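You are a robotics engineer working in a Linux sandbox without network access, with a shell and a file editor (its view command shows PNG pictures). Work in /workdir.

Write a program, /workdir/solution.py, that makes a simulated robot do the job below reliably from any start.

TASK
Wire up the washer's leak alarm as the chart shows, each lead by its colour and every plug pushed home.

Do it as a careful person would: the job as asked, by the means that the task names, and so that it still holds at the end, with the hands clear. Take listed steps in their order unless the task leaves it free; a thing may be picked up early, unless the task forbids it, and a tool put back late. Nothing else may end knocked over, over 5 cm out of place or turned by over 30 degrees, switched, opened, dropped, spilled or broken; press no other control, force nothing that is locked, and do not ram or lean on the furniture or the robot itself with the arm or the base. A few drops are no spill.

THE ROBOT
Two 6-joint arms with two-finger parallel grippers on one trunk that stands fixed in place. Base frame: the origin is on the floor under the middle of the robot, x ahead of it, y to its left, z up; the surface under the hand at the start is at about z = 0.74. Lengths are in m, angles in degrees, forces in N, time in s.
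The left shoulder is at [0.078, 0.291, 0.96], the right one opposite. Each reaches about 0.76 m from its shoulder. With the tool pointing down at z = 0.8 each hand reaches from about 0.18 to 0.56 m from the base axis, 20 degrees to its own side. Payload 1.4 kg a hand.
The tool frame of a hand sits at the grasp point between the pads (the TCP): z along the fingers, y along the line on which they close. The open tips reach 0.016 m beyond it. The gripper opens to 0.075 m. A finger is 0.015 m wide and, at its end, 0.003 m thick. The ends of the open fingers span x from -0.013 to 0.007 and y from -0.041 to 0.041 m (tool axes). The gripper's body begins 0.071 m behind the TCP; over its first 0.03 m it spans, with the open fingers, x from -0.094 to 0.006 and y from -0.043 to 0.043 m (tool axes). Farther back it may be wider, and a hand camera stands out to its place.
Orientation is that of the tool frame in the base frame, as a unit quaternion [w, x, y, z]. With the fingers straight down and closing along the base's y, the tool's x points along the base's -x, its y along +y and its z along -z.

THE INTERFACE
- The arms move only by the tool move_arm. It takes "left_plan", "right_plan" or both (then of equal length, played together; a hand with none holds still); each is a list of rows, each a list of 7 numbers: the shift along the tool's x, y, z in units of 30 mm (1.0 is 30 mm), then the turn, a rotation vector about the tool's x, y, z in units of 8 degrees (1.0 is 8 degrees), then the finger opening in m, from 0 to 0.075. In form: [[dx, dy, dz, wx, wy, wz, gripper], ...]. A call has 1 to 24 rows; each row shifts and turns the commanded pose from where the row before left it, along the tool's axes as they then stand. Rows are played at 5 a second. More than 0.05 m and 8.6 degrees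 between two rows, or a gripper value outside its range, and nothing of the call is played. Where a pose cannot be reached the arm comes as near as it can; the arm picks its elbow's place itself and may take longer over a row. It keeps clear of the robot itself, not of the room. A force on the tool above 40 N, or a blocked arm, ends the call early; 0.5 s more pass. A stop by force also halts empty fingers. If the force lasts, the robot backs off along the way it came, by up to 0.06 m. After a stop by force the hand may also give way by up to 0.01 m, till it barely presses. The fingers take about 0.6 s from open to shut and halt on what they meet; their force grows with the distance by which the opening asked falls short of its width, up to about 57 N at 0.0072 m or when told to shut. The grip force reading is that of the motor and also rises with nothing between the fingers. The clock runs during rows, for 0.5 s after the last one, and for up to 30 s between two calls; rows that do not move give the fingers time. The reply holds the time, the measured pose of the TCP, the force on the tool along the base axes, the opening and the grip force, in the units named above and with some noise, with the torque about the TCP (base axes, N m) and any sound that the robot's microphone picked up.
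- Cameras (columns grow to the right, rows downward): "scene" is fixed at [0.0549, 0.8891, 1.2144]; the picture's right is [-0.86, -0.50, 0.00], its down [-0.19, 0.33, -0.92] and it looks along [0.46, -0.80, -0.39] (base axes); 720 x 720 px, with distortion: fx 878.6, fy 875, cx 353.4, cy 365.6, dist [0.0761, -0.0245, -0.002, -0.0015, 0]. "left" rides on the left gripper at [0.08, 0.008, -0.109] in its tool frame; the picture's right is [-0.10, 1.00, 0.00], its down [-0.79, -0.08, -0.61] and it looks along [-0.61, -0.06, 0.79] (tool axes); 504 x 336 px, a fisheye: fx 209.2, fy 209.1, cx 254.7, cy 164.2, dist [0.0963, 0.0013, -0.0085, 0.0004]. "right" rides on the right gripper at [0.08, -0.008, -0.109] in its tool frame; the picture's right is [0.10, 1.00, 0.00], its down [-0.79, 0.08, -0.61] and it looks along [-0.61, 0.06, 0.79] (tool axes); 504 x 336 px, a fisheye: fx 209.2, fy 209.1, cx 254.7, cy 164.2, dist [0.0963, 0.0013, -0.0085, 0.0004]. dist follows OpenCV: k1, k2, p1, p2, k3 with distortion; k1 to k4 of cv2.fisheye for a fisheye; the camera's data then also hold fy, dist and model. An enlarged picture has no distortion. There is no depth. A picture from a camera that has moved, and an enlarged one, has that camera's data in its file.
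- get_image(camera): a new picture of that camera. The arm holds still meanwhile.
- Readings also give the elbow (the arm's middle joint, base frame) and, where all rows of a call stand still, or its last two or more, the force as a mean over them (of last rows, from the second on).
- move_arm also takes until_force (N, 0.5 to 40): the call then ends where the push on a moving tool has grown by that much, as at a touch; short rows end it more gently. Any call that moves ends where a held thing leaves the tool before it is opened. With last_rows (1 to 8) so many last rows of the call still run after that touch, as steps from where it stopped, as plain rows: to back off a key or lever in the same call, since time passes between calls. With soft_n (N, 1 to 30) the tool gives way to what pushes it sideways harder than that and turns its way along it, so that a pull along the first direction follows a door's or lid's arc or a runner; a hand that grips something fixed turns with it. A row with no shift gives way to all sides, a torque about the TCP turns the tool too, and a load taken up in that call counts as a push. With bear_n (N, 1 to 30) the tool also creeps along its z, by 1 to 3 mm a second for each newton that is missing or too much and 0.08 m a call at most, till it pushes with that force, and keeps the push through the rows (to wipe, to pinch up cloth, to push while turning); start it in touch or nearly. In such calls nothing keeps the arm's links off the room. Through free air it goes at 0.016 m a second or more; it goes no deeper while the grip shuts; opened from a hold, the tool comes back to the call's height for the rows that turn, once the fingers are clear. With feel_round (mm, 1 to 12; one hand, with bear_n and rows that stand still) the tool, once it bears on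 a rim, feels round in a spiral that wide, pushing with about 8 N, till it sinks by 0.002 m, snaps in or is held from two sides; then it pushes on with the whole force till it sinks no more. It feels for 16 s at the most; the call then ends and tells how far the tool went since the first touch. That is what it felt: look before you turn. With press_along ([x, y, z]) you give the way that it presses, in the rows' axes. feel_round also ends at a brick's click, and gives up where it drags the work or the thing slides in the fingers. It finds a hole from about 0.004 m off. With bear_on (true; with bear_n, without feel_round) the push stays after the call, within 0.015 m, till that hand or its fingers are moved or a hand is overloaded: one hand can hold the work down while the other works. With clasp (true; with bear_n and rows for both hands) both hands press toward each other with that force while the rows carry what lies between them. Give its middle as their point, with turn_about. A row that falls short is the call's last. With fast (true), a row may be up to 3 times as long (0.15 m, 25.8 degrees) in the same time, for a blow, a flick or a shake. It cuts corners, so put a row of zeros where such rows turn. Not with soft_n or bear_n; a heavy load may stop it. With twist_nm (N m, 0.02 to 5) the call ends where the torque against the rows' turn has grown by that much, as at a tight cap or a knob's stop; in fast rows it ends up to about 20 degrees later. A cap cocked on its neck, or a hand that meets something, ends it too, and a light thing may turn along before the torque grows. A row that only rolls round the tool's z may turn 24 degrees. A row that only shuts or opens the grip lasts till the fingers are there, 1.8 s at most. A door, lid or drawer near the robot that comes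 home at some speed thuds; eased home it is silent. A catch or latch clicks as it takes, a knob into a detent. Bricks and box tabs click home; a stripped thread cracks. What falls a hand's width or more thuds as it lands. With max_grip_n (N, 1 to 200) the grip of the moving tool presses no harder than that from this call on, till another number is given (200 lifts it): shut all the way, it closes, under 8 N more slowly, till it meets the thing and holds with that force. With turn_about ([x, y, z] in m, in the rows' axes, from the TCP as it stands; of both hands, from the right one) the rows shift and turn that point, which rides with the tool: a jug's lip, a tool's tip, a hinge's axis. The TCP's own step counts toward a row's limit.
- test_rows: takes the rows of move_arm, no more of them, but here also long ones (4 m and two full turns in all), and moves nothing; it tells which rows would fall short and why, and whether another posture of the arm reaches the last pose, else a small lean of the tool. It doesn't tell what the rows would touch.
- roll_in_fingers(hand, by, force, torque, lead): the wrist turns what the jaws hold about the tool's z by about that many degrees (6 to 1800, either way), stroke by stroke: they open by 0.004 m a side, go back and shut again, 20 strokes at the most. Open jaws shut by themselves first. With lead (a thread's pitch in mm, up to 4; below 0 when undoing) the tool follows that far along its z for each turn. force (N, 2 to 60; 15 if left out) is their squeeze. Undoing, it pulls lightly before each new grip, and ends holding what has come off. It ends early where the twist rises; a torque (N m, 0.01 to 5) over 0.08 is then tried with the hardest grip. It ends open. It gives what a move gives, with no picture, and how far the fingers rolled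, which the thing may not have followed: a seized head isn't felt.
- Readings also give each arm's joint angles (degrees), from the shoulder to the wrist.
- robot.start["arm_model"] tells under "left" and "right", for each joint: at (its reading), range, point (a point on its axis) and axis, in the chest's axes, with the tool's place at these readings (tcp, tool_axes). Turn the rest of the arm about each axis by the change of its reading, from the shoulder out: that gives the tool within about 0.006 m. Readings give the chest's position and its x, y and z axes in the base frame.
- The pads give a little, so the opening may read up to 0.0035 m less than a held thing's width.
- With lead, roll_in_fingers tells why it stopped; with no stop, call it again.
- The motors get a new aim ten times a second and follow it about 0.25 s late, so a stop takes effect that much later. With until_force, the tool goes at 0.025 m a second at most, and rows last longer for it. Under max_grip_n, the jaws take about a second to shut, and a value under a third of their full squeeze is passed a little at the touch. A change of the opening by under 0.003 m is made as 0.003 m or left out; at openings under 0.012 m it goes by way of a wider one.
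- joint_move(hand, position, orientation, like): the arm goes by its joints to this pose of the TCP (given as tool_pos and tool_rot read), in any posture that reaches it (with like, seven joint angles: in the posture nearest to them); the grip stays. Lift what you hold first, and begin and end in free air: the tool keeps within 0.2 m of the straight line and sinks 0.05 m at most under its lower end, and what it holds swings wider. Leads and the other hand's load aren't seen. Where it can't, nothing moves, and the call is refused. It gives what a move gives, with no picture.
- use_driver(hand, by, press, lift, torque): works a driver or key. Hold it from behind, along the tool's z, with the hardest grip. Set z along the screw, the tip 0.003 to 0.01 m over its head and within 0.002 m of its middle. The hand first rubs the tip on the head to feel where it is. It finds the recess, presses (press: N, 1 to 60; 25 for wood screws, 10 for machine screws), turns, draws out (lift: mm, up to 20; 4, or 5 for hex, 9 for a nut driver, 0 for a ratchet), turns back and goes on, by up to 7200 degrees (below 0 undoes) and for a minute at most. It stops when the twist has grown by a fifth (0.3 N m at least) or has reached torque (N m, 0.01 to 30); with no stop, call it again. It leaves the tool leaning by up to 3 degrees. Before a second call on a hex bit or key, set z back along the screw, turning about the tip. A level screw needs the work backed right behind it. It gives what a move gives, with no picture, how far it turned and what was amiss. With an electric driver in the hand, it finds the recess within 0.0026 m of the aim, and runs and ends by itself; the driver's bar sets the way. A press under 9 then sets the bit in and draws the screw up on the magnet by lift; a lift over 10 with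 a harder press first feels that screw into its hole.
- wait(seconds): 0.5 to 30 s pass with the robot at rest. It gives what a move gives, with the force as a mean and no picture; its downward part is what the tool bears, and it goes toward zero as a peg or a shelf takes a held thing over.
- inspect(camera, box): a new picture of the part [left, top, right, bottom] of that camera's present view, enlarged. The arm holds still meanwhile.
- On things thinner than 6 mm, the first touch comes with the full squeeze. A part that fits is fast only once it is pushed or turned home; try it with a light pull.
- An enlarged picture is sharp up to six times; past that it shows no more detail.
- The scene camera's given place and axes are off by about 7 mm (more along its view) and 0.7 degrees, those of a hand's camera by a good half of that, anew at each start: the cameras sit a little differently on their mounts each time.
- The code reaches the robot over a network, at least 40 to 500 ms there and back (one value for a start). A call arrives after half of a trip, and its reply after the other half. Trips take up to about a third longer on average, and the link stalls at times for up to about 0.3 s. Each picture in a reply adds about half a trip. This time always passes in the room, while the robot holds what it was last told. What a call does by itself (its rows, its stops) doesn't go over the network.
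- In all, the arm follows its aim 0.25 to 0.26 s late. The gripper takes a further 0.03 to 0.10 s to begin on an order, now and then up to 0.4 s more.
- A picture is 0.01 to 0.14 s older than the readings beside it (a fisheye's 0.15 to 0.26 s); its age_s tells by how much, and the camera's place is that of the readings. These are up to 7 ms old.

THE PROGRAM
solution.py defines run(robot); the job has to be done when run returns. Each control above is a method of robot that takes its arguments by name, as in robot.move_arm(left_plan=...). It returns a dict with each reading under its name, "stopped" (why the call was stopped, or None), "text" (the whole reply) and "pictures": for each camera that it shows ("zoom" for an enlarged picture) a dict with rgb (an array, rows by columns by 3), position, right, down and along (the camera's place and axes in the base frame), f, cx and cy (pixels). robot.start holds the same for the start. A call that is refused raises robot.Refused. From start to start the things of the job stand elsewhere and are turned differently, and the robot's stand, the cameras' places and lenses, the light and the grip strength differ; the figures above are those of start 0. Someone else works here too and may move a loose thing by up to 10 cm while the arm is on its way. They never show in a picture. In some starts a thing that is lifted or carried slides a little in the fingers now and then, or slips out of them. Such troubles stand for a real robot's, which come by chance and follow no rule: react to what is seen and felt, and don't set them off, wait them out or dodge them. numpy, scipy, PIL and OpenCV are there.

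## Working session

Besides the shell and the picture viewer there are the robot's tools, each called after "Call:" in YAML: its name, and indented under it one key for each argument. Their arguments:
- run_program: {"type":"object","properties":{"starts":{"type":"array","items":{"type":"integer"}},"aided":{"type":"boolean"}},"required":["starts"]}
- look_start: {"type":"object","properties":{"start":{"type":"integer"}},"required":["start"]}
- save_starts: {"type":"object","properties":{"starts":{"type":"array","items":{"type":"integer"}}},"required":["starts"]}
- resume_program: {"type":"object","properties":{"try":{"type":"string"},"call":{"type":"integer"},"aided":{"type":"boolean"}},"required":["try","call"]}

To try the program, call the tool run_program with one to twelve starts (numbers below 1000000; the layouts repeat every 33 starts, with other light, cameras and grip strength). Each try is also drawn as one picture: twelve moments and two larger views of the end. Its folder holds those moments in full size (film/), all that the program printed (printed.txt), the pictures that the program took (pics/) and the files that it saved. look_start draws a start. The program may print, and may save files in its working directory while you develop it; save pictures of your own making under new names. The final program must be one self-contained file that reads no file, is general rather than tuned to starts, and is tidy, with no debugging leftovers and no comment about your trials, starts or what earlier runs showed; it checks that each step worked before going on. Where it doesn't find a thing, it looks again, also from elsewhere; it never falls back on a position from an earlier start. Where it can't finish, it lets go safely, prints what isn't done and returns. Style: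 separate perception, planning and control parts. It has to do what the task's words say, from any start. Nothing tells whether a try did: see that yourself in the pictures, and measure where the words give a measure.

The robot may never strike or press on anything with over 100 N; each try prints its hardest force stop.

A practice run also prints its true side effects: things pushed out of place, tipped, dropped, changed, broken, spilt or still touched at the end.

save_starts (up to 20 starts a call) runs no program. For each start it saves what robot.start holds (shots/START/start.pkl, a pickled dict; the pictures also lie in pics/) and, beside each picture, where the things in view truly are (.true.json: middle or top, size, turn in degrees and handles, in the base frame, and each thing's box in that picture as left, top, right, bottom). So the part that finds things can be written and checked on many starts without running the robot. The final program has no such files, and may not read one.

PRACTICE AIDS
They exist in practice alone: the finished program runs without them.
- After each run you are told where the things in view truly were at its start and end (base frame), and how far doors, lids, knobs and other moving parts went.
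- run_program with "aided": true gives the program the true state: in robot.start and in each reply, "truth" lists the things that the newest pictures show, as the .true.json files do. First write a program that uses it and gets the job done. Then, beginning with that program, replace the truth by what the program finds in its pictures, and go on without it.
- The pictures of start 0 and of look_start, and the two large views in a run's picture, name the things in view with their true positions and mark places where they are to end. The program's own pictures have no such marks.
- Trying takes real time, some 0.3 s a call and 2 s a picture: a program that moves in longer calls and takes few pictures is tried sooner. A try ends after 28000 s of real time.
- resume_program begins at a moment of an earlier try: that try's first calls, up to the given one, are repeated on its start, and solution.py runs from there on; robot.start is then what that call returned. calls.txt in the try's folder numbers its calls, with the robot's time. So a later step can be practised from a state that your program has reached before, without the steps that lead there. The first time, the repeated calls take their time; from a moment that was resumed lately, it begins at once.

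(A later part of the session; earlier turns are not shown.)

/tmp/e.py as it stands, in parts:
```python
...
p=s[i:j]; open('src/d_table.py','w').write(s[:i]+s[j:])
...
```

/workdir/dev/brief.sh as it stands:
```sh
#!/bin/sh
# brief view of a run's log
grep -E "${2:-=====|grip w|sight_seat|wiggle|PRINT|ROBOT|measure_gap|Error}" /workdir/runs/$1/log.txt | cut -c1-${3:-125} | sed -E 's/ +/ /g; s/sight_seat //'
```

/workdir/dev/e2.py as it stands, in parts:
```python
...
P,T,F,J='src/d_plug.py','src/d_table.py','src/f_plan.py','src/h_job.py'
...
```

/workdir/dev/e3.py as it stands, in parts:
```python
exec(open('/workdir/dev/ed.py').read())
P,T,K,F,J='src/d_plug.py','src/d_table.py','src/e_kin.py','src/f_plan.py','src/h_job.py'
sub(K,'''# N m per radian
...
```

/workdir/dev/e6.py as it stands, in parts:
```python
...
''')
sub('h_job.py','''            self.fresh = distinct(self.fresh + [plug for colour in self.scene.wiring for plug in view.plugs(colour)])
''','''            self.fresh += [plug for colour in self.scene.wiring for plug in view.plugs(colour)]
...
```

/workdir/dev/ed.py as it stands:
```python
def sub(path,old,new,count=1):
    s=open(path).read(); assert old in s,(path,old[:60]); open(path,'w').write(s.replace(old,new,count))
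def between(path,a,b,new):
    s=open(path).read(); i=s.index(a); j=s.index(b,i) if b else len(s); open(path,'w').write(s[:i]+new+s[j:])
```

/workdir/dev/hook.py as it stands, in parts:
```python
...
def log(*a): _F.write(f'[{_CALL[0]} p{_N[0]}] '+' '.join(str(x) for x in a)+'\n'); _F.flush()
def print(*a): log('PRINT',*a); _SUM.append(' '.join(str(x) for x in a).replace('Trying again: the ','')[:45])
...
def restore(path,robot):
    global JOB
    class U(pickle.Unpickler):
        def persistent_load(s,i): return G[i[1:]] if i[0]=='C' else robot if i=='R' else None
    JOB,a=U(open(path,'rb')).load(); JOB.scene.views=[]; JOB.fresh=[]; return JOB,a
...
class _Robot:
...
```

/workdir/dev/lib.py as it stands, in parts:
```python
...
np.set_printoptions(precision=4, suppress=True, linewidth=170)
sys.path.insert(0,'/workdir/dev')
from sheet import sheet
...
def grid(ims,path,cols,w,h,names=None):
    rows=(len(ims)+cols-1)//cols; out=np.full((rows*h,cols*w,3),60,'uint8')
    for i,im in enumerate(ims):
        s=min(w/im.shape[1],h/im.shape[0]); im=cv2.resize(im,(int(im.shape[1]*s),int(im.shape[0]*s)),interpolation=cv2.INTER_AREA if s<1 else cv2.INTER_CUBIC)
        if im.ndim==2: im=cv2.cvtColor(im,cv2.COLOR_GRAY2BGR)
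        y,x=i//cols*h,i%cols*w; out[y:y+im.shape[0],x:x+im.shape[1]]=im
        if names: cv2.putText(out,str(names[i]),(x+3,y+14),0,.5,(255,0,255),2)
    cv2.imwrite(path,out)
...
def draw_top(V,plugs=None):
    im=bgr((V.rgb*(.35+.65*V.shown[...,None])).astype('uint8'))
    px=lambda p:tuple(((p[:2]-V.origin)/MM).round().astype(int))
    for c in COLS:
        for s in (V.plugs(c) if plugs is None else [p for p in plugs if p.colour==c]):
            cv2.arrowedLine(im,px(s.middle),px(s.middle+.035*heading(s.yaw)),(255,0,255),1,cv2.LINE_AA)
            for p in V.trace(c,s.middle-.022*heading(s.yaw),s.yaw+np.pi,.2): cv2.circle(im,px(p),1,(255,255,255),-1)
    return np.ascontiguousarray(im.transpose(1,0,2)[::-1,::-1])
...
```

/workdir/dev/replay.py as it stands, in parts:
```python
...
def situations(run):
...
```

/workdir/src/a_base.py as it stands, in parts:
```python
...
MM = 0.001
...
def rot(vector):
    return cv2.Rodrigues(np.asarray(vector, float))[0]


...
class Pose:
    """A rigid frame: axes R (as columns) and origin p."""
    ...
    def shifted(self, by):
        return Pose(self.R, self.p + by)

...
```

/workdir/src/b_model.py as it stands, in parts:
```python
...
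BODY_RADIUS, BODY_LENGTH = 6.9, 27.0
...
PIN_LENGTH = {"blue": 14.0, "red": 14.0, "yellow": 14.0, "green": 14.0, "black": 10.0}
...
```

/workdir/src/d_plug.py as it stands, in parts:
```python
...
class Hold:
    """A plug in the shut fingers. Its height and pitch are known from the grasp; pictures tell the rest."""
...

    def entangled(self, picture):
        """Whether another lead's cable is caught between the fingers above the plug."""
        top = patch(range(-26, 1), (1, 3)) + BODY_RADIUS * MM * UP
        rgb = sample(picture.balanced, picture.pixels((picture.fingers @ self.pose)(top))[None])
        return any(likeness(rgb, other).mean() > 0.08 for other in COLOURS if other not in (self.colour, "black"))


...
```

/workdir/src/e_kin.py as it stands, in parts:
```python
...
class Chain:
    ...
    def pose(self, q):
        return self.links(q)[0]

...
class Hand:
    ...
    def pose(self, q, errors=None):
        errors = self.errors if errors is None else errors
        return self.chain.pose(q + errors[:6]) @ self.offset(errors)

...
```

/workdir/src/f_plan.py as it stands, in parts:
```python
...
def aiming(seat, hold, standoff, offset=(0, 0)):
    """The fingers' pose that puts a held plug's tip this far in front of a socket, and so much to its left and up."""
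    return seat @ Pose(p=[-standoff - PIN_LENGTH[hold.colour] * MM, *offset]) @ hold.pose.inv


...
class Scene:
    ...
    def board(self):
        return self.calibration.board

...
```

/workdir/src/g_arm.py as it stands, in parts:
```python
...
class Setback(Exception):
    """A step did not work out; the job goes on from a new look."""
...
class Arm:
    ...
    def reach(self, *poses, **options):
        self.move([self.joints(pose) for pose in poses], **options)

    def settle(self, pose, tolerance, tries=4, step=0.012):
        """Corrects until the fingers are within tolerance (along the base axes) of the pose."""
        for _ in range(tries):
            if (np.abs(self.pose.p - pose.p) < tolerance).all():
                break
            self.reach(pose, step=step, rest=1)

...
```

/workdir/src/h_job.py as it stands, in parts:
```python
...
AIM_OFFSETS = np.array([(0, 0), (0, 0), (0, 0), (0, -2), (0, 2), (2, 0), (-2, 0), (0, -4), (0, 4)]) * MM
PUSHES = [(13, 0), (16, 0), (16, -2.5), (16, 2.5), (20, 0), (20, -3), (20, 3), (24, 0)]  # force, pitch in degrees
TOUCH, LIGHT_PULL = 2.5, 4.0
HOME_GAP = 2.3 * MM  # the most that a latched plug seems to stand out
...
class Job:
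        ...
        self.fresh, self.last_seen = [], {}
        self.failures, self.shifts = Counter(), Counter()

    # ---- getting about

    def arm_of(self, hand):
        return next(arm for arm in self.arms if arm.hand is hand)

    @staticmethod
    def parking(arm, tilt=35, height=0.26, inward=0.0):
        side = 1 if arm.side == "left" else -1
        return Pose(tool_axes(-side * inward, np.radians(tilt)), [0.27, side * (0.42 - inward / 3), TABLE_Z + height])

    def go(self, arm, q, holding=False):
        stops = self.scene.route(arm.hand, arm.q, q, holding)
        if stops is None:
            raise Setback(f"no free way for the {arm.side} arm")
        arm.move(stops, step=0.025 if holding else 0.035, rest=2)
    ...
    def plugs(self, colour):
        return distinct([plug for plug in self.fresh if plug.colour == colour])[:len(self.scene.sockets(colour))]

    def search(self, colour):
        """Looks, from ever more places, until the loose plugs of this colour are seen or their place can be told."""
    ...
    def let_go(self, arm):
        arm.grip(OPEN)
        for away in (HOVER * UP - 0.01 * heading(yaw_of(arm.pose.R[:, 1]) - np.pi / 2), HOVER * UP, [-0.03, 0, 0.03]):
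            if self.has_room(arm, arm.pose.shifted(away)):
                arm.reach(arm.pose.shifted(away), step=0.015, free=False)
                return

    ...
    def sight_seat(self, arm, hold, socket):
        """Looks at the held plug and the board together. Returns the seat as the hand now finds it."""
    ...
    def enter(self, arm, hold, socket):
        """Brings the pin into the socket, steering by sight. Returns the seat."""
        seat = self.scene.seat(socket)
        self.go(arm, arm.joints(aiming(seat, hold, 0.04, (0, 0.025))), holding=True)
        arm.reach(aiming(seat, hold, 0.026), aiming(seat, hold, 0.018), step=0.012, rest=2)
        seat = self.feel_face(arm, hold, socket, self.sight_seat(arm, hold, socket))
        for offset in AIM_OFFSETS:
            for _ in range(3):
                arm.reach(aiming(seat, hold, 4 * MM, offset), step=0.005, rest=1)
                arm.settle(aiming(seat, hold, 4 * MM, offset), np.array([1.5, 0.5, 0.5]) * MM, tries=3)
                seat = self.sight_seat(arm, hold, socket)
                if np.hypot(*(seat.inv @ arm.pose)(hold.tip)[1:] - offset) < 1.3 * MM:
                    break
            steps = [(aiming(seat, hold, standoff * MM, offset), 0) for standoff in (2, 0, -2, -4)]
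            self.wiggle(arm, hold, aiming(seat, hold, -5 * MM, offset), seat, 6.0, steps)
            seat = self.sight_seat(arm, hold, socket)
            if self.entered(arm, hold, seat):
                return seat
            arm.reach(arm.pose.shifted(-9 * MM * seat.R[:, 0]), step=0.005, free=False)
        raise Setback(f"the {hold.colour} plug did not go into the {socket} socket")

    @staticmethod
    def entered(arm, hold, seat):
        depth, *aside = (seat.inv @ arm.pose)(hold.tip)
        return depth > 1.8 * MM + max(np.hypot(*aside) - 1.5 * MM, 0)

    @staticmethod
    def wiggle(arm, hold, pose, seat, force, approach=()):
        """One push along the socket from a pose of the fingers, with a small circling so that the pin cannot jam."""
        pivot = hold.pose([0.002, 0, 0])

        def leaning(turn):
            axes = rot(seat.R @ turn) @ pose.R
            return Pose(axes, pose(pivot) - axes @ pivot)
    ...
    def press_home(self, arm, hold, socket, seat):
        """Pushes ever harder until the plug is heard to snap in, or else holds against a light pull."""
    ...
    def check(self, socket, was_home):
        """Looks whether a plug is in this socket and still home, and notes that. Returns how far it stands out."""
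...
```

```bash
cd /workdir; cat > dev/e8.py <<'E'
import sys; sys.path.insert(0,'/workdir/dev')
from ed import *
between('h_job.py','        for offset in AIM_OFFSETS:','    @staticmethod\n    def entered(','''        for offset in AIM_OFFSETS:
            seat = self.line_up(arm, hold, socket, seat, offset)
            steps = [(aiming(seat, hold, standoff * MM, offset), 0) for standoff in (2, 0, -2, -4)]
            self.wiggle(arm, hold, aiming(seat, hold, -5 * MM, offset), seat, LIGHT_PUSH, steps)
            seat = self.sight_seat(arm, hold, socket)
            depth, aside, _ = (seat.inv @ arm.pose)(hold.tip)
            if not self.entered(arm, hold, seat) and depth > 0.5 * MM and abs(aside) < 1.2 * MM:
                self.wiggle(arm, hold, arm.pose.shifted(2 * MM * seat.R[:, 0]), seat, PUSHES[0][0])
                seat = self.sight_seat(arm, hold, socket)
            if arm.snapped or self.entered(arm, hold, seat):
                height = (seat.inv @ arm.pose)(hold.tip)[2]
                hold.raise_tip(np.clip(height, -MM, MM) - height)
                return seat
            arm.reach(arm.pose.shifted(-9 * MM * seat.R[:, 0]), step=0.005, free=False)
        raise Setback(f"the {hold.colour} plug did not go into the {socket} socket")

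    def line_up(self, arm, hold, socket, seat, offset):
        """Brings the pin's tip just in front of the socket, or so much off it. Returns the seat."""
        for _ in range(3):
            arm.reach(aiming(seat, hold, 4 * MM, offset), step=0.005, rest=1)
            arm.settle(aiming(seat, hold, 4 * MM, offset), np.array([1.5, 0.5, 0.5]) * MM, tries=3)
            seat = self.sight_seat(arm, hold, socket)
            if np.hypot(*(seat.inv @ arm.pose)(hold.tip)[1:] - offset) < 1.3 * MM:
                break
        return seat

''')
sub('h_job.py','TOUCH, LIGHT_PULL = 2.5, 4.0','TOUCH, LIGHT_PUSH, LIGHT_PULL = 2.5, 6.0, 4.0')
sub('d_plug.py','    def entangled(self, picture):','''    def raise_tip(self, by):
        """Pitches the plug about its rear end, whose place is known best."""
        tail = Pose(p=[-BODY_LENGTH * MM, 0, 0])
        angle = by / ((BODY_LENGTH + PIN_LENGTH[self.colour]) * MM)
        self.pose = self.pose @ tail @ Pose(rot([0, -angle, 0])) @ tail.inv

    def entangled(self, picture):''')
E
(cd src && python ../dev/e8.py); cat > dev/t38.py <<'E'
exec(open('/workdir/dev/lib.py').read())
h=Hold('black',Pose()); h.raise_tip(.003); print(h.tip)
E
python dev/t38.py; dev/build.sh dev/hook.py
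```

```text
[0.0099 0.     0.003 ]
2308 solution.py
```

Call:
run_program:
  starts: [23,5,25,26,27,28,29,30]
  aided: true

```text
start 23: the program ran to its end; ended at 939 s after 611 calls; force stops 0; side effects: none; picture: runs/045_start23/film.png
truly, at the start (base frame, m): blue lead middle [0.265, 0.089, 0.743]; blue plug middle [0.384, 0.111, 0.747], turned -102.0 degrees; blue plug middle [0.365, 0.021, 0.747], turned -102.0 degrees; red lead middle [0.575, 0.228, 0.747]; red plug middle [0.657, 0.25, 0.747], turned -70.0 degrees; red plug middle [0.688, 0.163, 0.747], turned -70.0 degrees; yellow lead middle [0.312, -0.247, 0.743]; yellow plug middle [0.413, -0.181, 0.747], turned -79.0 degrees; yellow plug middle [0.43, -0.272, 0.747], turned -79.0 degrees; green lead middle [0.29, -0.082, 0.743]; green plug middle [0.399, -0.029, 0.747], turned -86.0 degrees; green plug middle [0.405, -0.12, 0.747], turned -86.0 degrees; black lead middle [0.509, -0.429, 0.743]; black plug middle [0.626, -0.389, 0.747], turned -100.0 degrees; black plug middle [0.61, -0.48, 0.747], turned -100.0 degrees
truly, at the end (base frame, m): blue lead middle [0.382, 0.122, 0.771]; blue plug middle [0.474, 0.036, 0.778], turned -91.0 degrees; blue plug middle [0.473, 0.182, 0.778], turned -90.0 degrees; red lead middle [0.378, 0.033, 0.774]; red plug middle [0.474, -0.004, 0.778], turned -90.0 degrees; red plug middle [0.474, 0.1, 0.778], turned 90.0 degrees; yellow lead middle [0.366, -0.115, 0.758]; yellow plug middle [0.474, -0.044, 0.778], turned -90.0 degrees; yellow plug middle [0.474, -0.187, 0.778], turned -90.0 degrees; green lead middle [0.383, -0.211, 0.763]; green plug middle [0.474, -0.084, 0.778], turned -90.0 degrees; green plug middle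 [0.474, -0.343, 0.778], turned -91.0 degrees; black lead middle [0.377, -0.19, 0.771]; black plug middle [0.471, -0.265, 0.779], turned 76.0 degrees; black plug middle [0.472, -0.124, 0.778], turned -90.0 degrees
pushes 13!, 16!, 13!, 16!, 13!, 20!, 20!, 13!, 13!, 13!, home 10 | shift red | shift red | left arm did not get where it was sent | shift red | red lead is not where it was seen | shift red | shift black | All leads are plugged in as the chart shows.

start 5: the program ran to its end; ended at 853 s after 656 calls; force stops 0; side effects: none; picture: runs/045_start5/film.png
truly, at the start (base frame, m): blue lead middle [0.278, 0.084, 0.746]; blue plug middle [0.377, 0.149, 0.747], turned 133.0 degrees; blue plug middle [0.363, 0.055, 0.747], turned 58.0 degrees; red lead middle [0.559, 0.409, 0.743]; red plug middle [0.658, 0.448, 0.747], turned -77.0 degrees; red plug middle [0.678, 0.358, 0.747], turned -77.0 degrees; yellow lead middle [0.278, -0.131, 0.743]; yellow plug middle [0.35, -0.034, 0.747], turned -59.0 degrees; yellow plug middle [0.398, -0.113, 0.747], turned -59.0 degrees; green lead middle [0.296, 0.155, 0.743]; green plug middle [0.413, 0.199, 0.747], turned -86.0 degrees; green plug middle [0.4, 0.13, 0.747], turned -78.0 degrees; black lead middle [0.424, -0.303, 0.743]; black plug middle [0.543, -0.308, 0.747], turned -115.0 degrees; black plug middle [0.504, -0.391, 0.747], turned -115.0 degrees
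truly, at the end (base frame, m): blue lead middle [0.386, 0.272, 0.77]; blue plug middle [0.474, 0.332, 0.778], turned 91.0 degrees; blue plug middle [0.474, 0.186, 0.778], turned 90.0 degrees; red lead middle [0.371, 0.188, 0.773]; red plug middle [0.474, 0.146, 0.778], turned -90.0 degrees; red plug middle [0.474, 0.25, 0.778], turned 90.0 degrees; yellow lead middle [0.366, 0.035, 0.759]; yellow plug middle [0.474, 0.106, 0.778], turned -90.0 degrees; yellow plug middle [0.474, -0.037, 0.778], turned -90.0 degrees; green lead middle [0.385, -0.063, 0.758]; green plug middle [0.474, 0.066, 0.778], turned -90.0 degrees; green plug middle [0.473, -0.193, 0.778], turned -91.0 degrees; black lead middle [0.366, -0.047, 0.759]; black plug middle [0.471, 0.026, 0.778], turned -89.0 degrees; black plug middle [0.472, -0.115, 0.778], turned -90.0 degrees
pushes 16!, 13!, 16!, 16!, 16!, 20!, 20!, 13!, 16!, 20!, home 10 | shift blue | shift red | shift red | left arm did not get where it was sent | shift black | All leads are plugged in as the chart shows.

start 25: the program ran to its end; ended at 756 s after 614 calls; force stops 0; side effects: none; picture: runs/045_start25/film.png
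truly, at the start (base frame, m): blue lead middle [0.31, 0.283, 0.743]; blue plug middle [0.421, 0.332, 0.747], turned -88.0 degrees; blue plug middle [0.424, 0.24, 0.747], turned -88.0 degrees; red lead middle [0.425, 0.563, 0.743]; red plug middle [0.545, 0.574, 0.747], turned -107.0 degrees; red plug middle [0.518, 0.486, 0.747], turned -107.0 degrees; yellow lead middle [0.369, -0.06, 0.743]; yellow plug middle [0.487, -0.03, 0.747], turned -98.0 degrees; yellow plug middle [0.474, -0.121, 0.747], turned -98.0 degrees; green lead middle [0.313, 0.117, 0.743]; green plug middle [0.409, 0.191, 0.747], turned -74.0 degrees; green plug middle [0.433, 0.103, 0.747], turned -74.0 degrees; black lead middle [0.523, -0.251, 0.743]; black plug middle [0.64, -0.269, 0.747], turned -122.0 degrees; black plug middle [0.592, -0.348, 0.747], turned -122.0 degrees
truly, at the end (base frame, m): blue lead middle [0.417, 0.308, 0.759]; blue plug middle [0.524, 0.382, 0.778], turned -90.0 degrees; blue plug middle [0.524, 0.236, 0.778], turned -90.0 degrees; red lead middle [0.414, 0.247, 0.759]; red plug middle [0.524, 0.3, 0.778], turned -90.0 degrees; red plug middle [0.524, 0.196, 0.778], turned -90.0 degrees; yellow lead middle [0.418, 0.099, 0.762]; yellow plug middle [0.524, 0.156, 0.778], turned -90.0 degrees; yellow plug middle [0.524, 0.013, 0.778], turned -90.0 degrees; green lead middle [0.434, -0.01, 0.765]; green plug middle [0.524, 0.116, 0.778], turned -90.0 degrees; green plug middle [0.524, -0.143, 0.778], turned -91.0 degrees; black lead middle [0.44, 0.021, 0.774]; black plug middle [0.522, 0.076, 0.778], turned -90.0 degrees; black plug middle [0.522, -0.065, 0.778], turned -91.0 degrees
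pushes 13!, 16!, 16!, 20!, 13!, 13!, 13!, 16!, 16!, 16!, home 10 | shift green | shift black | All leads are plugged in as the chart shows.

start 26: the program ran to its end; ended at 820 s after 648 calls; force stops 1, the hardest at 40 N; side effects: none; picture: runs/045_start26/film.png
truly, at the start (base frame, m): blue lead middle [0.238, 0.072, 0.744]; blue plug middle [0.349, 0.119, 0.747], turned -89.0 degrees; blue plug middle [0.351, 0.027, 0.747], turned -90.0 degrees; red lead middle [0.463, 0.459, 0.743]; red plug middle [0.584, 0.456, 0.747], turned -114.0 degrees; red plug middle [0.546, 0.372, 0.747], turned -114.0 degrees; yellow lead middle [0.302, -0.126, 0.743]; yellow plug middle [0.412, -0.076, 0.747], turned -88.0 degrees; yellow plug middle [0.415, -0.168, 0.747], turned -88.0 degrees; green lead middle [0.319, 0.009, 0.743]; green plug middle [0.43, 0.055, 0.747], turned -90.0 degrees; green plug middle [0.432, -0.037, 0.747], turned -90.0 degrees; black lead middle [0.527, -0.359, 0.743]; black plug middle [0.645, -0.346, 0.747], turned -107.0 degrees; black plug middle [0.619, -0.434, 0.747], turned -107.0 degrees
truly, at the end (base frame, m): blue lead middle [0.367, 0.206, 0.763]; blue plug middle [0.474, 0.282, 0.778], turned -90.0 degrees; blue plug middle [0.474, 0.136, 0.778], turned -90.0 degrees; red lead middle [0.367, 0.15, 0.772]; red plug middle [0.474, 0.096, 0.778], turned -90.0 degrees; red plug middle [0.474, 0.2, 0.778], turned 90.0 degrees; yellow lead middle [0.367, -0.016, 0.758]; yellow plug middle [0.474, 0.056, 0.778], turned -90.0 degrees; yellow plug middle [0.474, -0.087, 0.778], turned -90.0 degrees; green lead middle [0.384, -0.111, 0.759]; green plug middle [0.472, 0.016, 0.778], turned -89.0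 degrees; green plug middle [0.474, -0.243, 0.778], turned -90.0 degrees; black lead middle [0.368, -0.096, 0.768]; black plug middle [0.472, -0.165, 0.778], turned 90.0 degrees; black plug middle [0.472, -0.024, 0.778], turned -89.0 degrees
pushes 13!, 13!, 20!, 13!, 20!, 16!, 13!, 13!, 16!, 16!, home 10 | shift red | Trying again: stopped in row 13 (left hand):  | shift red | left arm fell short | shift black | fingers did not get a clean hold | shift black | black lead is not where it was seen | shift black | All leads are plugged in as the chart shows.

start 27: the program ran to its end; ended at 787 s after 610 calls; force stops 0; side effects: none; picture: runs/045_start27/film.png
truly, at the start (base frame, m): blue lead middle [0.239, 0.154, 0.744]; blue plug middle [0.348, 0.205, 0.747], turned -87.0 degrees; blue plug middle [0.353, 0.114, 0.747], turned -88.0 degrees; red lead middle [0.402, 0.441, 0.743]; red plug middle [0.522, 0.456, 0.747], turned -106.0 degrees; red plug middle [0.497, 0.367, 0.747], turned -106.0 degrees; yellow lead middle [0.289, -0.163, 0.743]; yellow plug middle [0.392, -0.099, 0.747], turned -80.0 degrees; yellow plug middle [0.407, -0.19, 0.747], turned -80.0 degrees; green lead middle [0.267, 0.098, 0.743]; green plug middle [0.373, 0.156, 0.747], turned -83.0 degrees; green plug middle [0.384, 0.065, 0.747], turned -83.0 degrees; black lead middle [0.5, -0.381, 0.743]; black plug middle [0.61, -0.336, 0.747], turned -91.0 degrees; black plug middle [0.609, -0.428, 0.747], turned -91.0 degrees
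truly, at the end (base frame, m): blue lead middle [0.369, 0.209, 0.754]; blue plug middle [0.473, 0.282, 0.778], turned -90.0 degrees; blue plug middle [0.474, 0.136, 0.778], turned -90.0 degrees; red lead middle [0.368, 0.156, 0.775]; red plug middle [0.474, 0.096, 0.778], turned -90.0 degrees; red plug middle [0.474, 0.2, 0.778], turned 91.0 degrees; yellow lead middle [0.368, -0.007, 0.759]; yellow plug middle [0.474, 0.056, 0.778], turned -90.0 degrees; yellow plug middle [0.474, -0.087, 0.778], turned -90.0 degrees; green lead middle [0.384, -0.113, 0.757]; green plug middle [0.473, 0.016, 0.777], turned -90.0 degrees; green plug middle [0.473, -0.243, 0.778], turned -91.0 degrees; black lead middle [0.366, -0.094, 0.76]; black plug middle [0.472, -0.024, 0.778], turned -90.0 degrees; black plug middle [0.472, -0.165, 0.778], turned -90.0 degrees
pushes 13!, 20!, 16!, 16!, 16!, 16!, 16!, 13!, 13!, 20!, home 10 | shift green | shift green | shift red | All leads are plugged in as the chart shows.

start 28: the program ran to its end; ended at 782 s after 579 calls; force stops 0; side effects: none; picture: runs/045_start28/film.png
truly, at the start (base frame, m): blue lead middle [0.314, 0.137, 0.743]; blue plug middle [0.421, 0.193, 0.747], turned -85.0 degrees; blue plug middle [0.43, 0.101, 0.747], turned -85.0 degrees; red lead middle [0.487, 0.466, 0.743]; red plug middle [0.603, 0.431, 0.747], turned -129.0 degrees; red plug middle [0.545, 0.36, 0.747], turned -129.0 degrees; yellow lead middle [0.304, -0.217, 0.743]; yellow plug middle [0.418, -0.177, 0.747], turned -93.0 degrees; yellow plug middle [0.413, -0.269, 0.747], turned -93.0 degrees; green lead middle [0.313, -0.063, 0.743]; green plug middle [0.384, 0.034, 0.747], turned -58.0 degrees; green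 plug middle [0.432, -0.044, 0.747], turned -58.0 degrees; black lead middle [0.565, -0.355, 0.747]; black plug middle [0.674, -0.29, 0.747], turned -96.0 degrees; black plug middle [0.665, -0.382, 0.747], turned -96.0 degrees
truly, at the end (base frame, m): blue lead middle [0.366, 0.159, 0.759]; blue plug middle [0.472, 0.232, 0.778], turned -90.0 degrees; blue plug middle [0.474, 0.086, 0.778], turned -90.0 degrees; red lead middle [0.364, 0.097, 0.759]; red plug middle [0.474, 0.15, 0.778], turned -90.0 degrees; red plug middle [0.473, 0.046, 0.778], turned -90.0 degrees; yellow lead middle [0.367, -0.066, 0.757]; yellow plug middle [0.474, 0.006, 0.778], turned -90.0 degrees; yellow plug middle [0.474, -0.137, 0.778], turned -90.0 degrees; green lead middle [0.403, -0.154, 0.763]; green plug middle [0.474, -0.034, 0.778], turned -90.0 degrees; green plug middle [0.474, -0.293, 0.778], turned -91.0 degrees; black lead middle [0.466, -0.235, 0.766]; black plug middle [0.599, -0.33, 0.749], turned 100.0 degrees; black plug middle [0.47, -0.075, 0.778], turned -87.0 degrees
pushes 20!, 16!, 16!, 13!, 13!, 16!, 13!, 13!, 13!, home 9 | shift black | fingers did not get a clean hold | fingers came down on something | black lead cannot be taken | black lead cannot be taken | black lead cannot be taken | black lead cannot be taken | black lead cannot be taken | black lead cannot be taken | black lead cannot be taken | black lead cannot be taken | black lead cannot be taken | black lead cannot be taken | black lead cannot be taken |

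start 29: the program ran to its end; ended at 832 s after 560 calls; force stops 0; side effects: none; picture: runs/045_start29/film.png
truly, at the start (base frame, m): blue lead middle [0.312, 0.294, 0.743]; blue plug middle [0.432, 0.281, 0.747], turned -119.0 degrees; blue plug middle [0.388, 0.2, 0.747], turned -119.0 degrees; red lead middle [0.565, 0.386, 0.747]; red plug middle [0.656, 0.392, 0.747], turned -85.0 degrees; red plug middle [0.664, 0.301, 0.747], turned -85.0 degrees; yellow lead middle [0.245, -0.052, 0.744]; yellow plug middle [0.363, -0.046, 0.747], turned -110.0 degrees; yellow plug middle [0.337, -0.134, 0.747], turned -108.0 degrees; green lead middle [0.284, 0.048, 0.745]; green plug middle [0.375, 0.127, 0.747], turned -72.0 degrees; green plug middle [0.405, 0.04, 0.747], turned -73.0 degrees; black lead middle [0.332, -0.32, 0.743]; black plug middle [0.422, -0.242, 0.747], turned -72.0 degrees; black plug middle [0.451, -0.33, 0.747], turned -72.0 degrees
truly, at the end (base frame, m): blue lead middle [0.366, 0.258, 0.759]; blue plug middle [0.474, 0.332, 0.778], turned -90.0 degrees; blue plug middle [0.474, 0.186, 0.778], turned -90.0 degrees; red lead middle [0.379, 0.175, 0.779]; red plug middle [0.474, 0.146, 0.778], turned -90.0 degrees; red plug middle [0.474, 0.25, 0.778], turned 90.0 degrees; yellow lead middle [0.366, 0.037, 0.758]; yellow plug middle [0.473, 0.106, 0.778], turned -90.0 degrees; yellow plug middle [0.474, -0.037, 0.778], turned -90.0 degrees; green lead middle [0.383, -0.062, 0.761]; green plug middle [0.474, 0.066, 0.778], turned -89.0 degrees; green plug middle [0.473, -0.193, 0.778], turned -91.0 degrees; black lead middle [0.439, -0.111, 0.783]; black plug middle [0.471, 0.025, 0.778], turned -87.0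 degrees; black plug middle [0.472, -0.115, 0.778], turned -90.0 degrees
pushes 13!, 16!, 16!, 20!, 13!, 13!, 13!, 16!, 16!, 13!, home 10 | shift red | Trying again: no room for the fingers at the  | shift red | shift red | All leads are plugged in as the chart shows.

start 30: the program ran to its end; ended at 731 s after 563 calls; force stops 0; side effects: none; picture: runs/045_start30/film.png
truly, at the start (base frame, m): blue lead middle [0.259, 0.218, 0.743]; blue plug middle [0.38, 0.224, 0.747], turned -110.0 degrees; blue plug middle [0.349, 0.137, 0.747], turned -110.0 degrees; red lead middle [0.43, 0.479, 0.743]; red plug middle [0.549, 0.502, 0.747], turned -102.0 degrees; red plug middle [0.531, 0.411, 0.747], turned -102.0 degrees; yellow lead middle [0.256, -0.077, 0.743]; yellow plug middle [0.348, 0.001, 0.747], turned -72.0 degrees; yellow plug middle [0.376, -0.086, 0.747], turned -72.0 degrees; green lead middle [0.313, 0.04, 0.744]; green plug middle [0.417, 0.104, 0.747], turned -85.0 degrees; green plug middle [0.425, 0.012, 0.747], turned -85.0 degrees; black lead middle [0.41, -0.362, 0.743]; black plug middle [0.529, -0.363, 0.747], turned -113.0 degrees; black plug middle [0.492, -0.448, 0.747], turned -113.0 degrees
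truly, at the end (base frame, m): blue lead middle [0.366, 0.211, 0.759]; blue plug middle [0.473, 0.282, 0.778], turned -90.0 degrees; blue plug middle [0.474, 0.136, 0.778], turned -90.0 degrees; red lead middle [0.364, 0.147, 0.759]; red plug middle [0.474, 0.2, 0.778], turned -90.0 degrees; red plug middle [0.474, 0.096, 0.778], turned -90.0 degrees; yellow lead middle [0.366, -0.013, 0.759]; yellow plug middle [0.473, 0.056, 0.778], turned -90.0 degrees; yellow plug middle [0.473, -0.087, 0.778], turned -90.0 degrees; green lead middle [0.384, -0.116, 0.764]; green plug middle [0.474, 0.016, 0.778], turned -89.0 degrees; green plug middle [0.474, -0.243, 0.778], turned -91.0 degrees; black lead middle [0.374, -0.1, 0.772]; black plug middle [0.472, -0.165, 0.778], turned -88.0 degrees; black plug middle [0.472, -0.024, 0.778], turned -89.0 degrees
pushes 16!, 16!, 16!, 16!, 16!, 16!, 13!, 13!, 16!, 16!, home 10 | All leads are plugged in as the chart shows.
```

```bash
cd /workdir; dev/brief.sh 045_start26 "=====|wiggle|measure_gap|PRINT|ROBOT" 120 | grep -A8 -E "green ->" | head -24; echo; dev/brief.sh 045_start28 "=====|wiggle|measure_gap|PRINT|ROBOT" 120 | grep -A7 -E "blue -> cold|black" | head -48;  dev/brief.sh 045_start26 "measure_gap" | tail -11 | tr '\n' ' '
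```

```text
[222 p87] connect ===== green -> sensor right [ 0.429 -0.034] yaw 0 tilt 30 behind 0.000
[251 p96] wiggle F 6.0 [] encgap 9.9 w 13.0
[254 p98] wiggle F 13 [] encgap 4.7 w 13.0
[257 p100] wiggle F 16 [] encgap 3.8 w 13.0
[260 p102] wiggle F 16 [] encgap 3.0 w 13.0
[263 p104] wiggle F 16 [] encgap 2.8 w 13.0
[266 p106] wiggle F 20 ['snap'] encgap 0.5 w 13.0
[271 p107] measure_gap -0.1
[273 p108] connect ===== green -> controller sensor left [0.423 0.009] yaw 44 tilt 30 behind 0.000
[311 p121] wiggle F 6.0 [] encgap 6.5 w 12.8
[314 p123] wiggle F 13 [] encgap 4.0 w 12.8
[317 p125] wiggle F 16 ['snap'] encgap 1.5 w 12.8
[322 p126] measure_gap 1.1
[324 p127] connect ===== red -> controller hot left [0.576 0.454] yaw -24 tilt 30 behind 0.000
[352 p138] wiggle F 6.0 [] encgap 13.2 w 13.0
[367 p144] wiggle F 6.0 [] encgap 6.2 w 13.0
[370 p146] wiggle F 13 ['snap'] encgap 0.3 w 13.0

[128 p54] connect ===== blue -> cold valve left [0.418 0.206] yaw 8 tilt 30 behind 0.000
[164 p67] wiggle F 6.0 [] encgap 6.3 w 12.3
[167 p69] wiggle F 13 [] encgap 4.1 w 12.3
[170 p71] wiggle F 16 [] encgap 1.8 w 12.3
[173 p73] wiggle F 16 ['snap'] encgap 0.8 w 12.3
[178 p74] measure_gap 1.6
[180 p75] connect ===== blue -> controller cold left [0.426 0.117] yaw -8 tilt 30 behind 0.000
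[210 p86] wiggle F 6.0 [] encgap 5.3 w 12.5
--
[397 p160] shift ===== black right [ 0.653 -0.356] yaw 3 tilt 37 behind 0.040 TO [ 0.585 -0.41 ] yaw 3 plug [ 0.62 -0.
[406 p162] PRINT Trying again: the fingers did not get a clean hold
[413 p164] connect ===== black -> controller power right [ 0.693 -0.356] yaw 0 tilt 36 behind 0.000
[424 p167] PRINT Trying again: the fingers came down on something
[428 p168] connect ===== black -> controller power right [ 0.691 -0.358] yaw 0 tilt 36 behind 0.000
[458 p179] wiggle F 6.0 [] encgap 5.9 w 12.3
[461 p181] wiggle F 13 ['snap'] encgap 2.3 w 12.3
[466 p182] measure_gap 1.2
[476 p187] PRINT Trying again: the black lead cannot be taken
[480 p189] PRINT Trying again: the black lead cannot be taken
[484 p191] PRINT Trying again: the black lead cannot be taken
[488 p193] PRINT Trying again: the black lead cannot be taken
[492 p195] PRINT Trying again: the black lead cannot be taken
[496 p197] PRINT Trying again: the black lead cannot be taken
[506 p202] PRINT Trying again: the black lead cannot be taken
[510 p204] PRINT Trying again: the black lead cannot be taken
[514 p206] PRINT Trying again: the black lead cannot be taken
[518 p208] PRINT Trying again: the black lead cannot be taken
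[522 p210] PRINT Trying again: the black lead cannot be taken
[526 p212] PRINT Trying again: the black lead cannot be taken
[532 p215] PRINT Trying again: the black lead cannot be taken
[536 p217] PRINT Trying again: the black lead cannot be taken
[540 p219] PRINT Trying again: the black lead cannot be taken
[544 p221] PRINT Trying again: the black lead cannot be taken
[548 p223] PRINT Trying again: the black lead cannot be taken
[552 p225] PRINT Trying again: the black lead cannot be taken
[562 p230] PRINT Trying again: the black lead cannot be taken
[566 p232] PRINT Trying again: the black lead cannot be taken
[570 p234] PRINT Trying again: the black lead cannot be taken
[574 p236] PRINT Trying again: the black lead cannot be taken
[578 p238] PRINT Trying again: the black lead cannot be taken
[579 p238] PRINT Not done: the black plug at battery
[626 p227] measure_gap -0.1 [628 p228] measure_gap -0.3 [630 p229] measure_gap -0.1 [632 p230] measure_gap 0.2 [634 p231] measure_gap 0.1 [637 p232] measure_gap 1.3 [639 p233] measure_gap 0.2 [641 p234] measure_gap -0.3 [643 p235] measure_gap -0.2 [645 p236] measure_gap -0.1 [647 p237] measure_gap 0.2 
```

View /workdir/runs/045_start28/film.png

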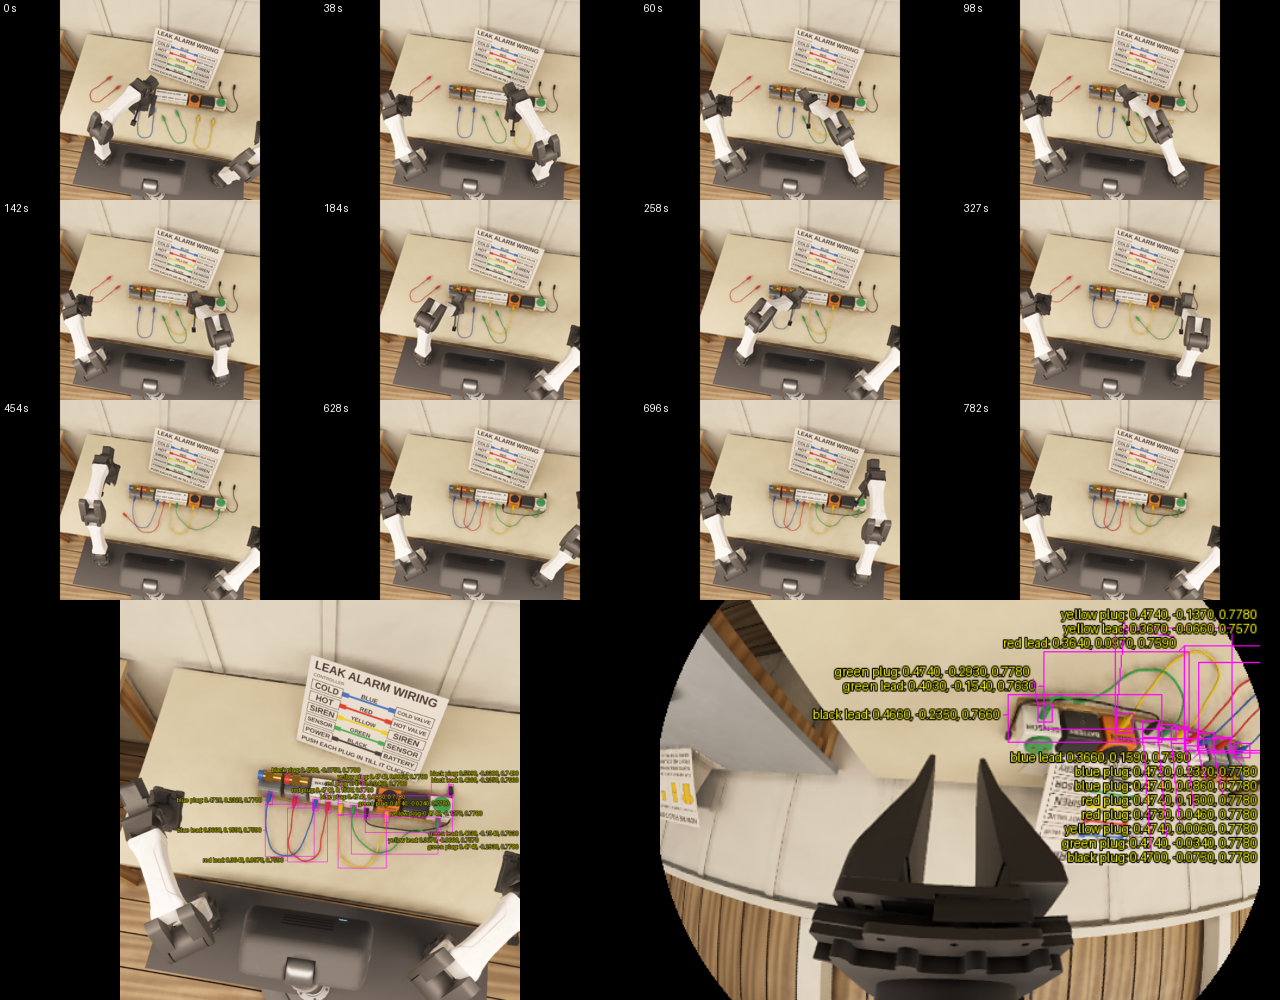

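```bash
cd /workdir; cat dev/t22.py | head -30; ls dev; ls runs/045_start26/*press_home* runs/045_start28/*press_home*; grep -n "^ *31[0-9]\b" runs/045_start26/calls.txt | head -5; sed -n 1,5p runs/045_start26/calls.txt
cat > dev/t39.py <<'E'
import re,glob,sys,numpy as np
G=[]
for d in sorted(sum((glob.glob(f'/workdir/runs/{r}_start*') for r in sys.argv[1:]),[])):
    w=None
    for l in open(d+'/log.txt'):
        if 'wiggle' in l and 'snap' in l: w=float(re.search(r'encgap (\S+)',l)[1])
        if 'measure_gap' in l and w is not None: G.append((w,float(l.split()[-1]))); w=None
G=np.array(G); G=G[np.isfinite(G[:,1])]; print(len(G),np.percentile(G[:,1],[5,25,50,75,90,95,100]),np.corrcoef(G.T)[0,1])
E
python dev/t39.py 042 043 045
```

```text
import re,glob,sys,numpy as np
for d in sorted(sum([glob.glob('runs/'+a) for a in sys.argv[1:]],[])):
    out=[];T=None;w=None;cur=None
    L=open(d+'/log.txt').read().split('\n')
    xs=[float(m[1]) for l in L if (m:=re.search(r'read_chart \[([\d.]+)',l))]
    Ts=[float(m[1]) for l in L if (m:=re.search(r'TRUE \[([\d.]+), [-\d.]+, 0\.7[78]',l))]
    home=.524 if np.median(Ts)>.485 else .474
    for l in L:
        if '=====' in l:
            if cur and len(cur)>2: print(' '.join(cur))
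            m=re.match(r'\[(\d+).*===== (\w+)',l); cur=[d[-7:].replace('start',''),f'{m[1]} {m[2][:3]}']; col=m[2]; w=None; pre=None
        if cur is None: continue
        if m:=re.search(r'TRUE \[([\d.]+), ([-\d.]+), ([\d.]+)',l): T=[float(v) for v in m.groups()]
        if m:=re.search(r'hold .*moved \[\s*(\S+).*setback (\S+)',l):
            if len(cur)==2: cur.append(f'mv{m[1]} sb{m[2]}')
        if m:=re.search(r'wiggle F (\S+) (\[.*?\])',l):
            w=m[1]
            if 'snap' in m[2]: cur.append(f'{float(w):.0f}!')
        if m:=re.search(r'sight_seat front \[\s*(\S+)\s+(\S+)\s+(\S+?)\s*\]',l):
            g=(home-(.002 if col=='black' else 0)-T[0])*1000
            if w: cur.append(f'{float(w):.0f}:{-float(m[1]):.0f}/{g:.0f}')
            w=None
    if cur and len(cur)>2: print(' '.join(cur))
act.py
ba.pkl
ba.py
brief.sh
build.sh
e1.py
e2.py
e3.py
e4.py
e5.py
e6.py
e7.py
e8.py
ed.py
hook.py
letters.py
lib.py
pics.py
plot.py
probe_body.py
replay.py
sheet.py
show.py
src_037
steps.py
t1.py
t10.py
t11.py
t12.py
t13.py
t14.py
t15.py
t16.py
t17.py
t18.py
t19.py
t2.py
t20.py
t21.py
t22.py
t23.py
t24.py
t25.py
t26.py
t27.py
t28.py
t29.py
t3.py
t30.py
t31.py
t32.py
t33.py
t34.py
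t35.py
t36.py
t37.py
t38.py
t4.py
t5.py
t6.py
t7.py
t8.py
t9.py
vfit.py
x_base.py
x_calib.py
x_exp.py
x_latch.py
x_load.py
x_look.py
x_push.py
x_shape.py
x_side.py
x_survey.py
x_touch.py
runs/045_start26/state154press_home.pkl
runs/045_start26/state211press_home.pkl
runs/045_start26/state253press_home.pkl
runs/045_start26/state313press_home.pkl
runs/045_start26/state369press_home.pkl
runs/045_start26/state440press_home.pkl
runs/045_start26/state506press_home.pkl
runs/045_start26/state59press_home.pkl
runs/045_start26/state617press_home.pkl
runs/045_start26/state99press_home.pkl
runs/045_start28/state116press_home.pkl
runs/045_start28/state166press_home.pkl
runs/045_start28/state212press_home.pkl
runs/045_start28/state252press_home.pkl
runs/045_start28/state288press_home.pkl
runs/045_start28/state346press_home.pkl
runs/045_start28/state384press_home.pkl
runs/045_start28/state460press_home.pkl
runs/045_start28/state63press_home.pkl
310:310 393.4 s inspect
311:311 398.3 s move_arm
312:312 398.4 s inspect
313:313 398.6 s inspect
314:314 402.7 s move_arm
1 2.6 s move_arm
2 2.6 s inspect
3 5.1 s move_arm
4 6.4 s move_arm
5 6.5 s inspect
216 [-0.6   -0.3   -0.1    0.1    0.6    1.025  1.6  ] 0.3670693833575124
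```

```bash
cd /workdir; cat > dev/x_seat.py <<'E'
def run(robot):
    import glob,os
    clock=robot.start['clock']
    path='/workdir/runs/045_start26/state313press_home.pkl' if abs(clock-398.6)<1 else '/workdir/runs/045_start28/state166press_home.pkl'
    J,(arm,hold,socket,seat)=restore(path,_Robot(robot))
    J.press_home(arm,hold,socket,seat)
    seat=J.sight_seat(arm,hold,socket)
    for f in (16,20,24):
        J.wiggle(arm,hold,seat@hold.pose.inv,seat,f)
        seat=J.sight_seat(arm,hold,socket)
    J.let_go(arm); J.check(socket,True)
    builtins.print(''.join(l[:90]+'\n' for l in open('log.txt').read().split('\n') if re.search('TRUE|wiggle|measure_gap|sight_seat',l)))
E
cat dev/build.sh; dev/build.sh dev/hook.py dev/x_seat.py
```

```text
#!/bin/sh
cd /workdir; cat src/*.py "$@" > solution.py; python -m py_compile solution.py && wc -l solution.py
2320 solution.py
```

Call:
resume_program:
  try: "045_start26"
  call: 313
  aided: true

```text
start 26: the program ran to its end; ended at 431 s after 20 calls; force stops 0; side effects: none; picture: runs/046_start26/film.png
truly, at the start (base frame, m): blue lead middle [0.238, 0.072, 0.744]; blue plug middle [0.349, 0.119, 0.747], turned -89.0 degrees; blue plug middle [0.351, 0.027, 0.747], turned -90.0 degrees; red lead middle [0.463, 0.459, 0.743]; red plug middle [0.584, 0.456, 0.747], turned -114.0 degrees; red plug middle [0.546, 0.372, 0.747], turned -114.0 degrees; yellow lead middle [0.302, -0.126, 0.743]; yellow plug middle [0.412, -0.076, 0.747], turned -88.0 degrees; yellow plug middle [0.415, -0.168, 0.747], turned -88.0 degrees; green lead middle [0.319, 0.009, 0.743]; green plug middle [0.43, 0.055, 0.747], turned -90.0 degrees; green plug middle [0.432, -0.037, 0.747], turned -90.0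 degrees; black lead middle [0.527, -0.359, 0.743]; black plug middle [0.645, -0.346, 0.747], turned -107.0 degrees; black plug middle [0.619, -0.434, 0.747], turned -107.0 degrees
truly, at the end (base frame, m): blue lead middle [0.366, 0.21, 0.758]; blue plug middle [0.474, 0.282, 0.778], turned -90.0 degrees; blue plug middle [0.474, 0.136, 0.778], turned -89.0 degrees; red lead middle [0.463, 0.459, 0.743]; red plug middle [0.584, 0.456, 0.747], turned -114.0 degrees; red plug middle [0.546, 0.372, 0.747], turned -114.0 degrees; yellow lead middle [0.367, -0.016, 0.758]; yellow plug middle [0.474, 0.056, 0.778], turned -90.0 degrees; yellow plug middle [0.474, -0.087, 0.778], turned -90.0 degrees; green lead middle [0.383, -0.113, 0.763]; green plug middle [0.474, 0.016, 0.778], turned -90.0 degrees; green plug middle [0.474, -0.243, 0.778], turned -91.0 degrees; black lead middle [0.527, -0.359, 0.743]; black plug middle [0.645, -0.346, 0.747], turned -107.0 degrees; black plug middle [0.619, -0.434, 0.747], turned -107.0 degrees; wiring chart middle [0.774, -0.08, 0.873], turned -85.0 degrees
[1 p0]   wiggle F 13 [] encgap 4.4 w 12.8
[2 p0]    TRUE [0.47, 0.016, 0.778] yaw 0.0 tilt 90 [0.77, 0.786]
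[3 p2]   sight_seat front [-4.6  0.2  0.2] tip [0.1 0.1] yp [-0.4  0.2]
[4 p2]   wiggle F 16 ['snap'] encgap 1.0 w 12.8
[5 p2]    TRUE [0.473, 0.016, 0.778] yaw 0.0 tilt 90 [0.77, 0.786]
[6 p4]   sight_seat front [-1.1 -0.2  0.1] tip [-0.3  0.1] yp [-0.4 -0.2]
[7 p4]   wiggle F 16 ['snap'] encgap 0.2 w 12.8
[8 p4]    TRUE [0.474, 0.016, 0.778] yaw 0.0 tilt 90 [0.77, 0.786]
[9 p6]   sight_seat front [0.  0.1 0.2] tip [0.  0.3] yp [-0.2 -0.2]
[10 p6]   wiggle F 20 ['snap'] encgap -0.4 w 12.8
[11 p6]    TRUE [0.474, 0.016, 0.778] yaw 0.0 tilt 90 [0.77, 0.786]
[12 p8]   sight_seat front [0.  0.1 0.5] tip [0.1 0.5] yp [-0.2 -0.3]
[13 p8]   wiggle F 24 ['snap'] encgap 0.0 w 12.8
[14 p8]    TRUE [0.474, 0.016, 0.778] yaw 0.0 tilt 90 [0.77, 0.786]
[15 p10]   sight_seat front [-0.1  0.1  0.5] tip [0.  0.5] yp [-0.2 -0.2]
[20 p11]   measure_gap -0.6
```

```bash
cd /workdir; cat > dev/t34.py <<'E'
import sys; run=sys.argv[1]; want=[int(a) for a in sys.argv[2:]]; sys.argv[0]='x'
exec(open('/workdir/dev/replay.py').read())
ims=[];names=[]
for c,t,J,colour in situations(run):
    if c not in want: continue
    for v in J.scene.views[:3]: ims.append(draw_top(v)); names.append(c)
    print(c,len(J.scene.views),J.scene.board.p,[(p.middle[:2].round(3),round(np.degrees(p.yaw)),p.score) for p in J.plugs(colour)])
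grid(ims[:8],'view/a.png',4,400,400,names)
E
python dev/t34.py 045_start28 397 413 428 476 480
```

```text
Traceback (most recent call last):
  File "/workdir/dev/t34.py", line 4, in <module>
    for c,t,J,colour in situations(run):
                        ~~~~~~~~~~^^^^^
  File "<string>", line 9, in situations
  File "<string>", line 46, in __init__
IndexError: list index out of range
```

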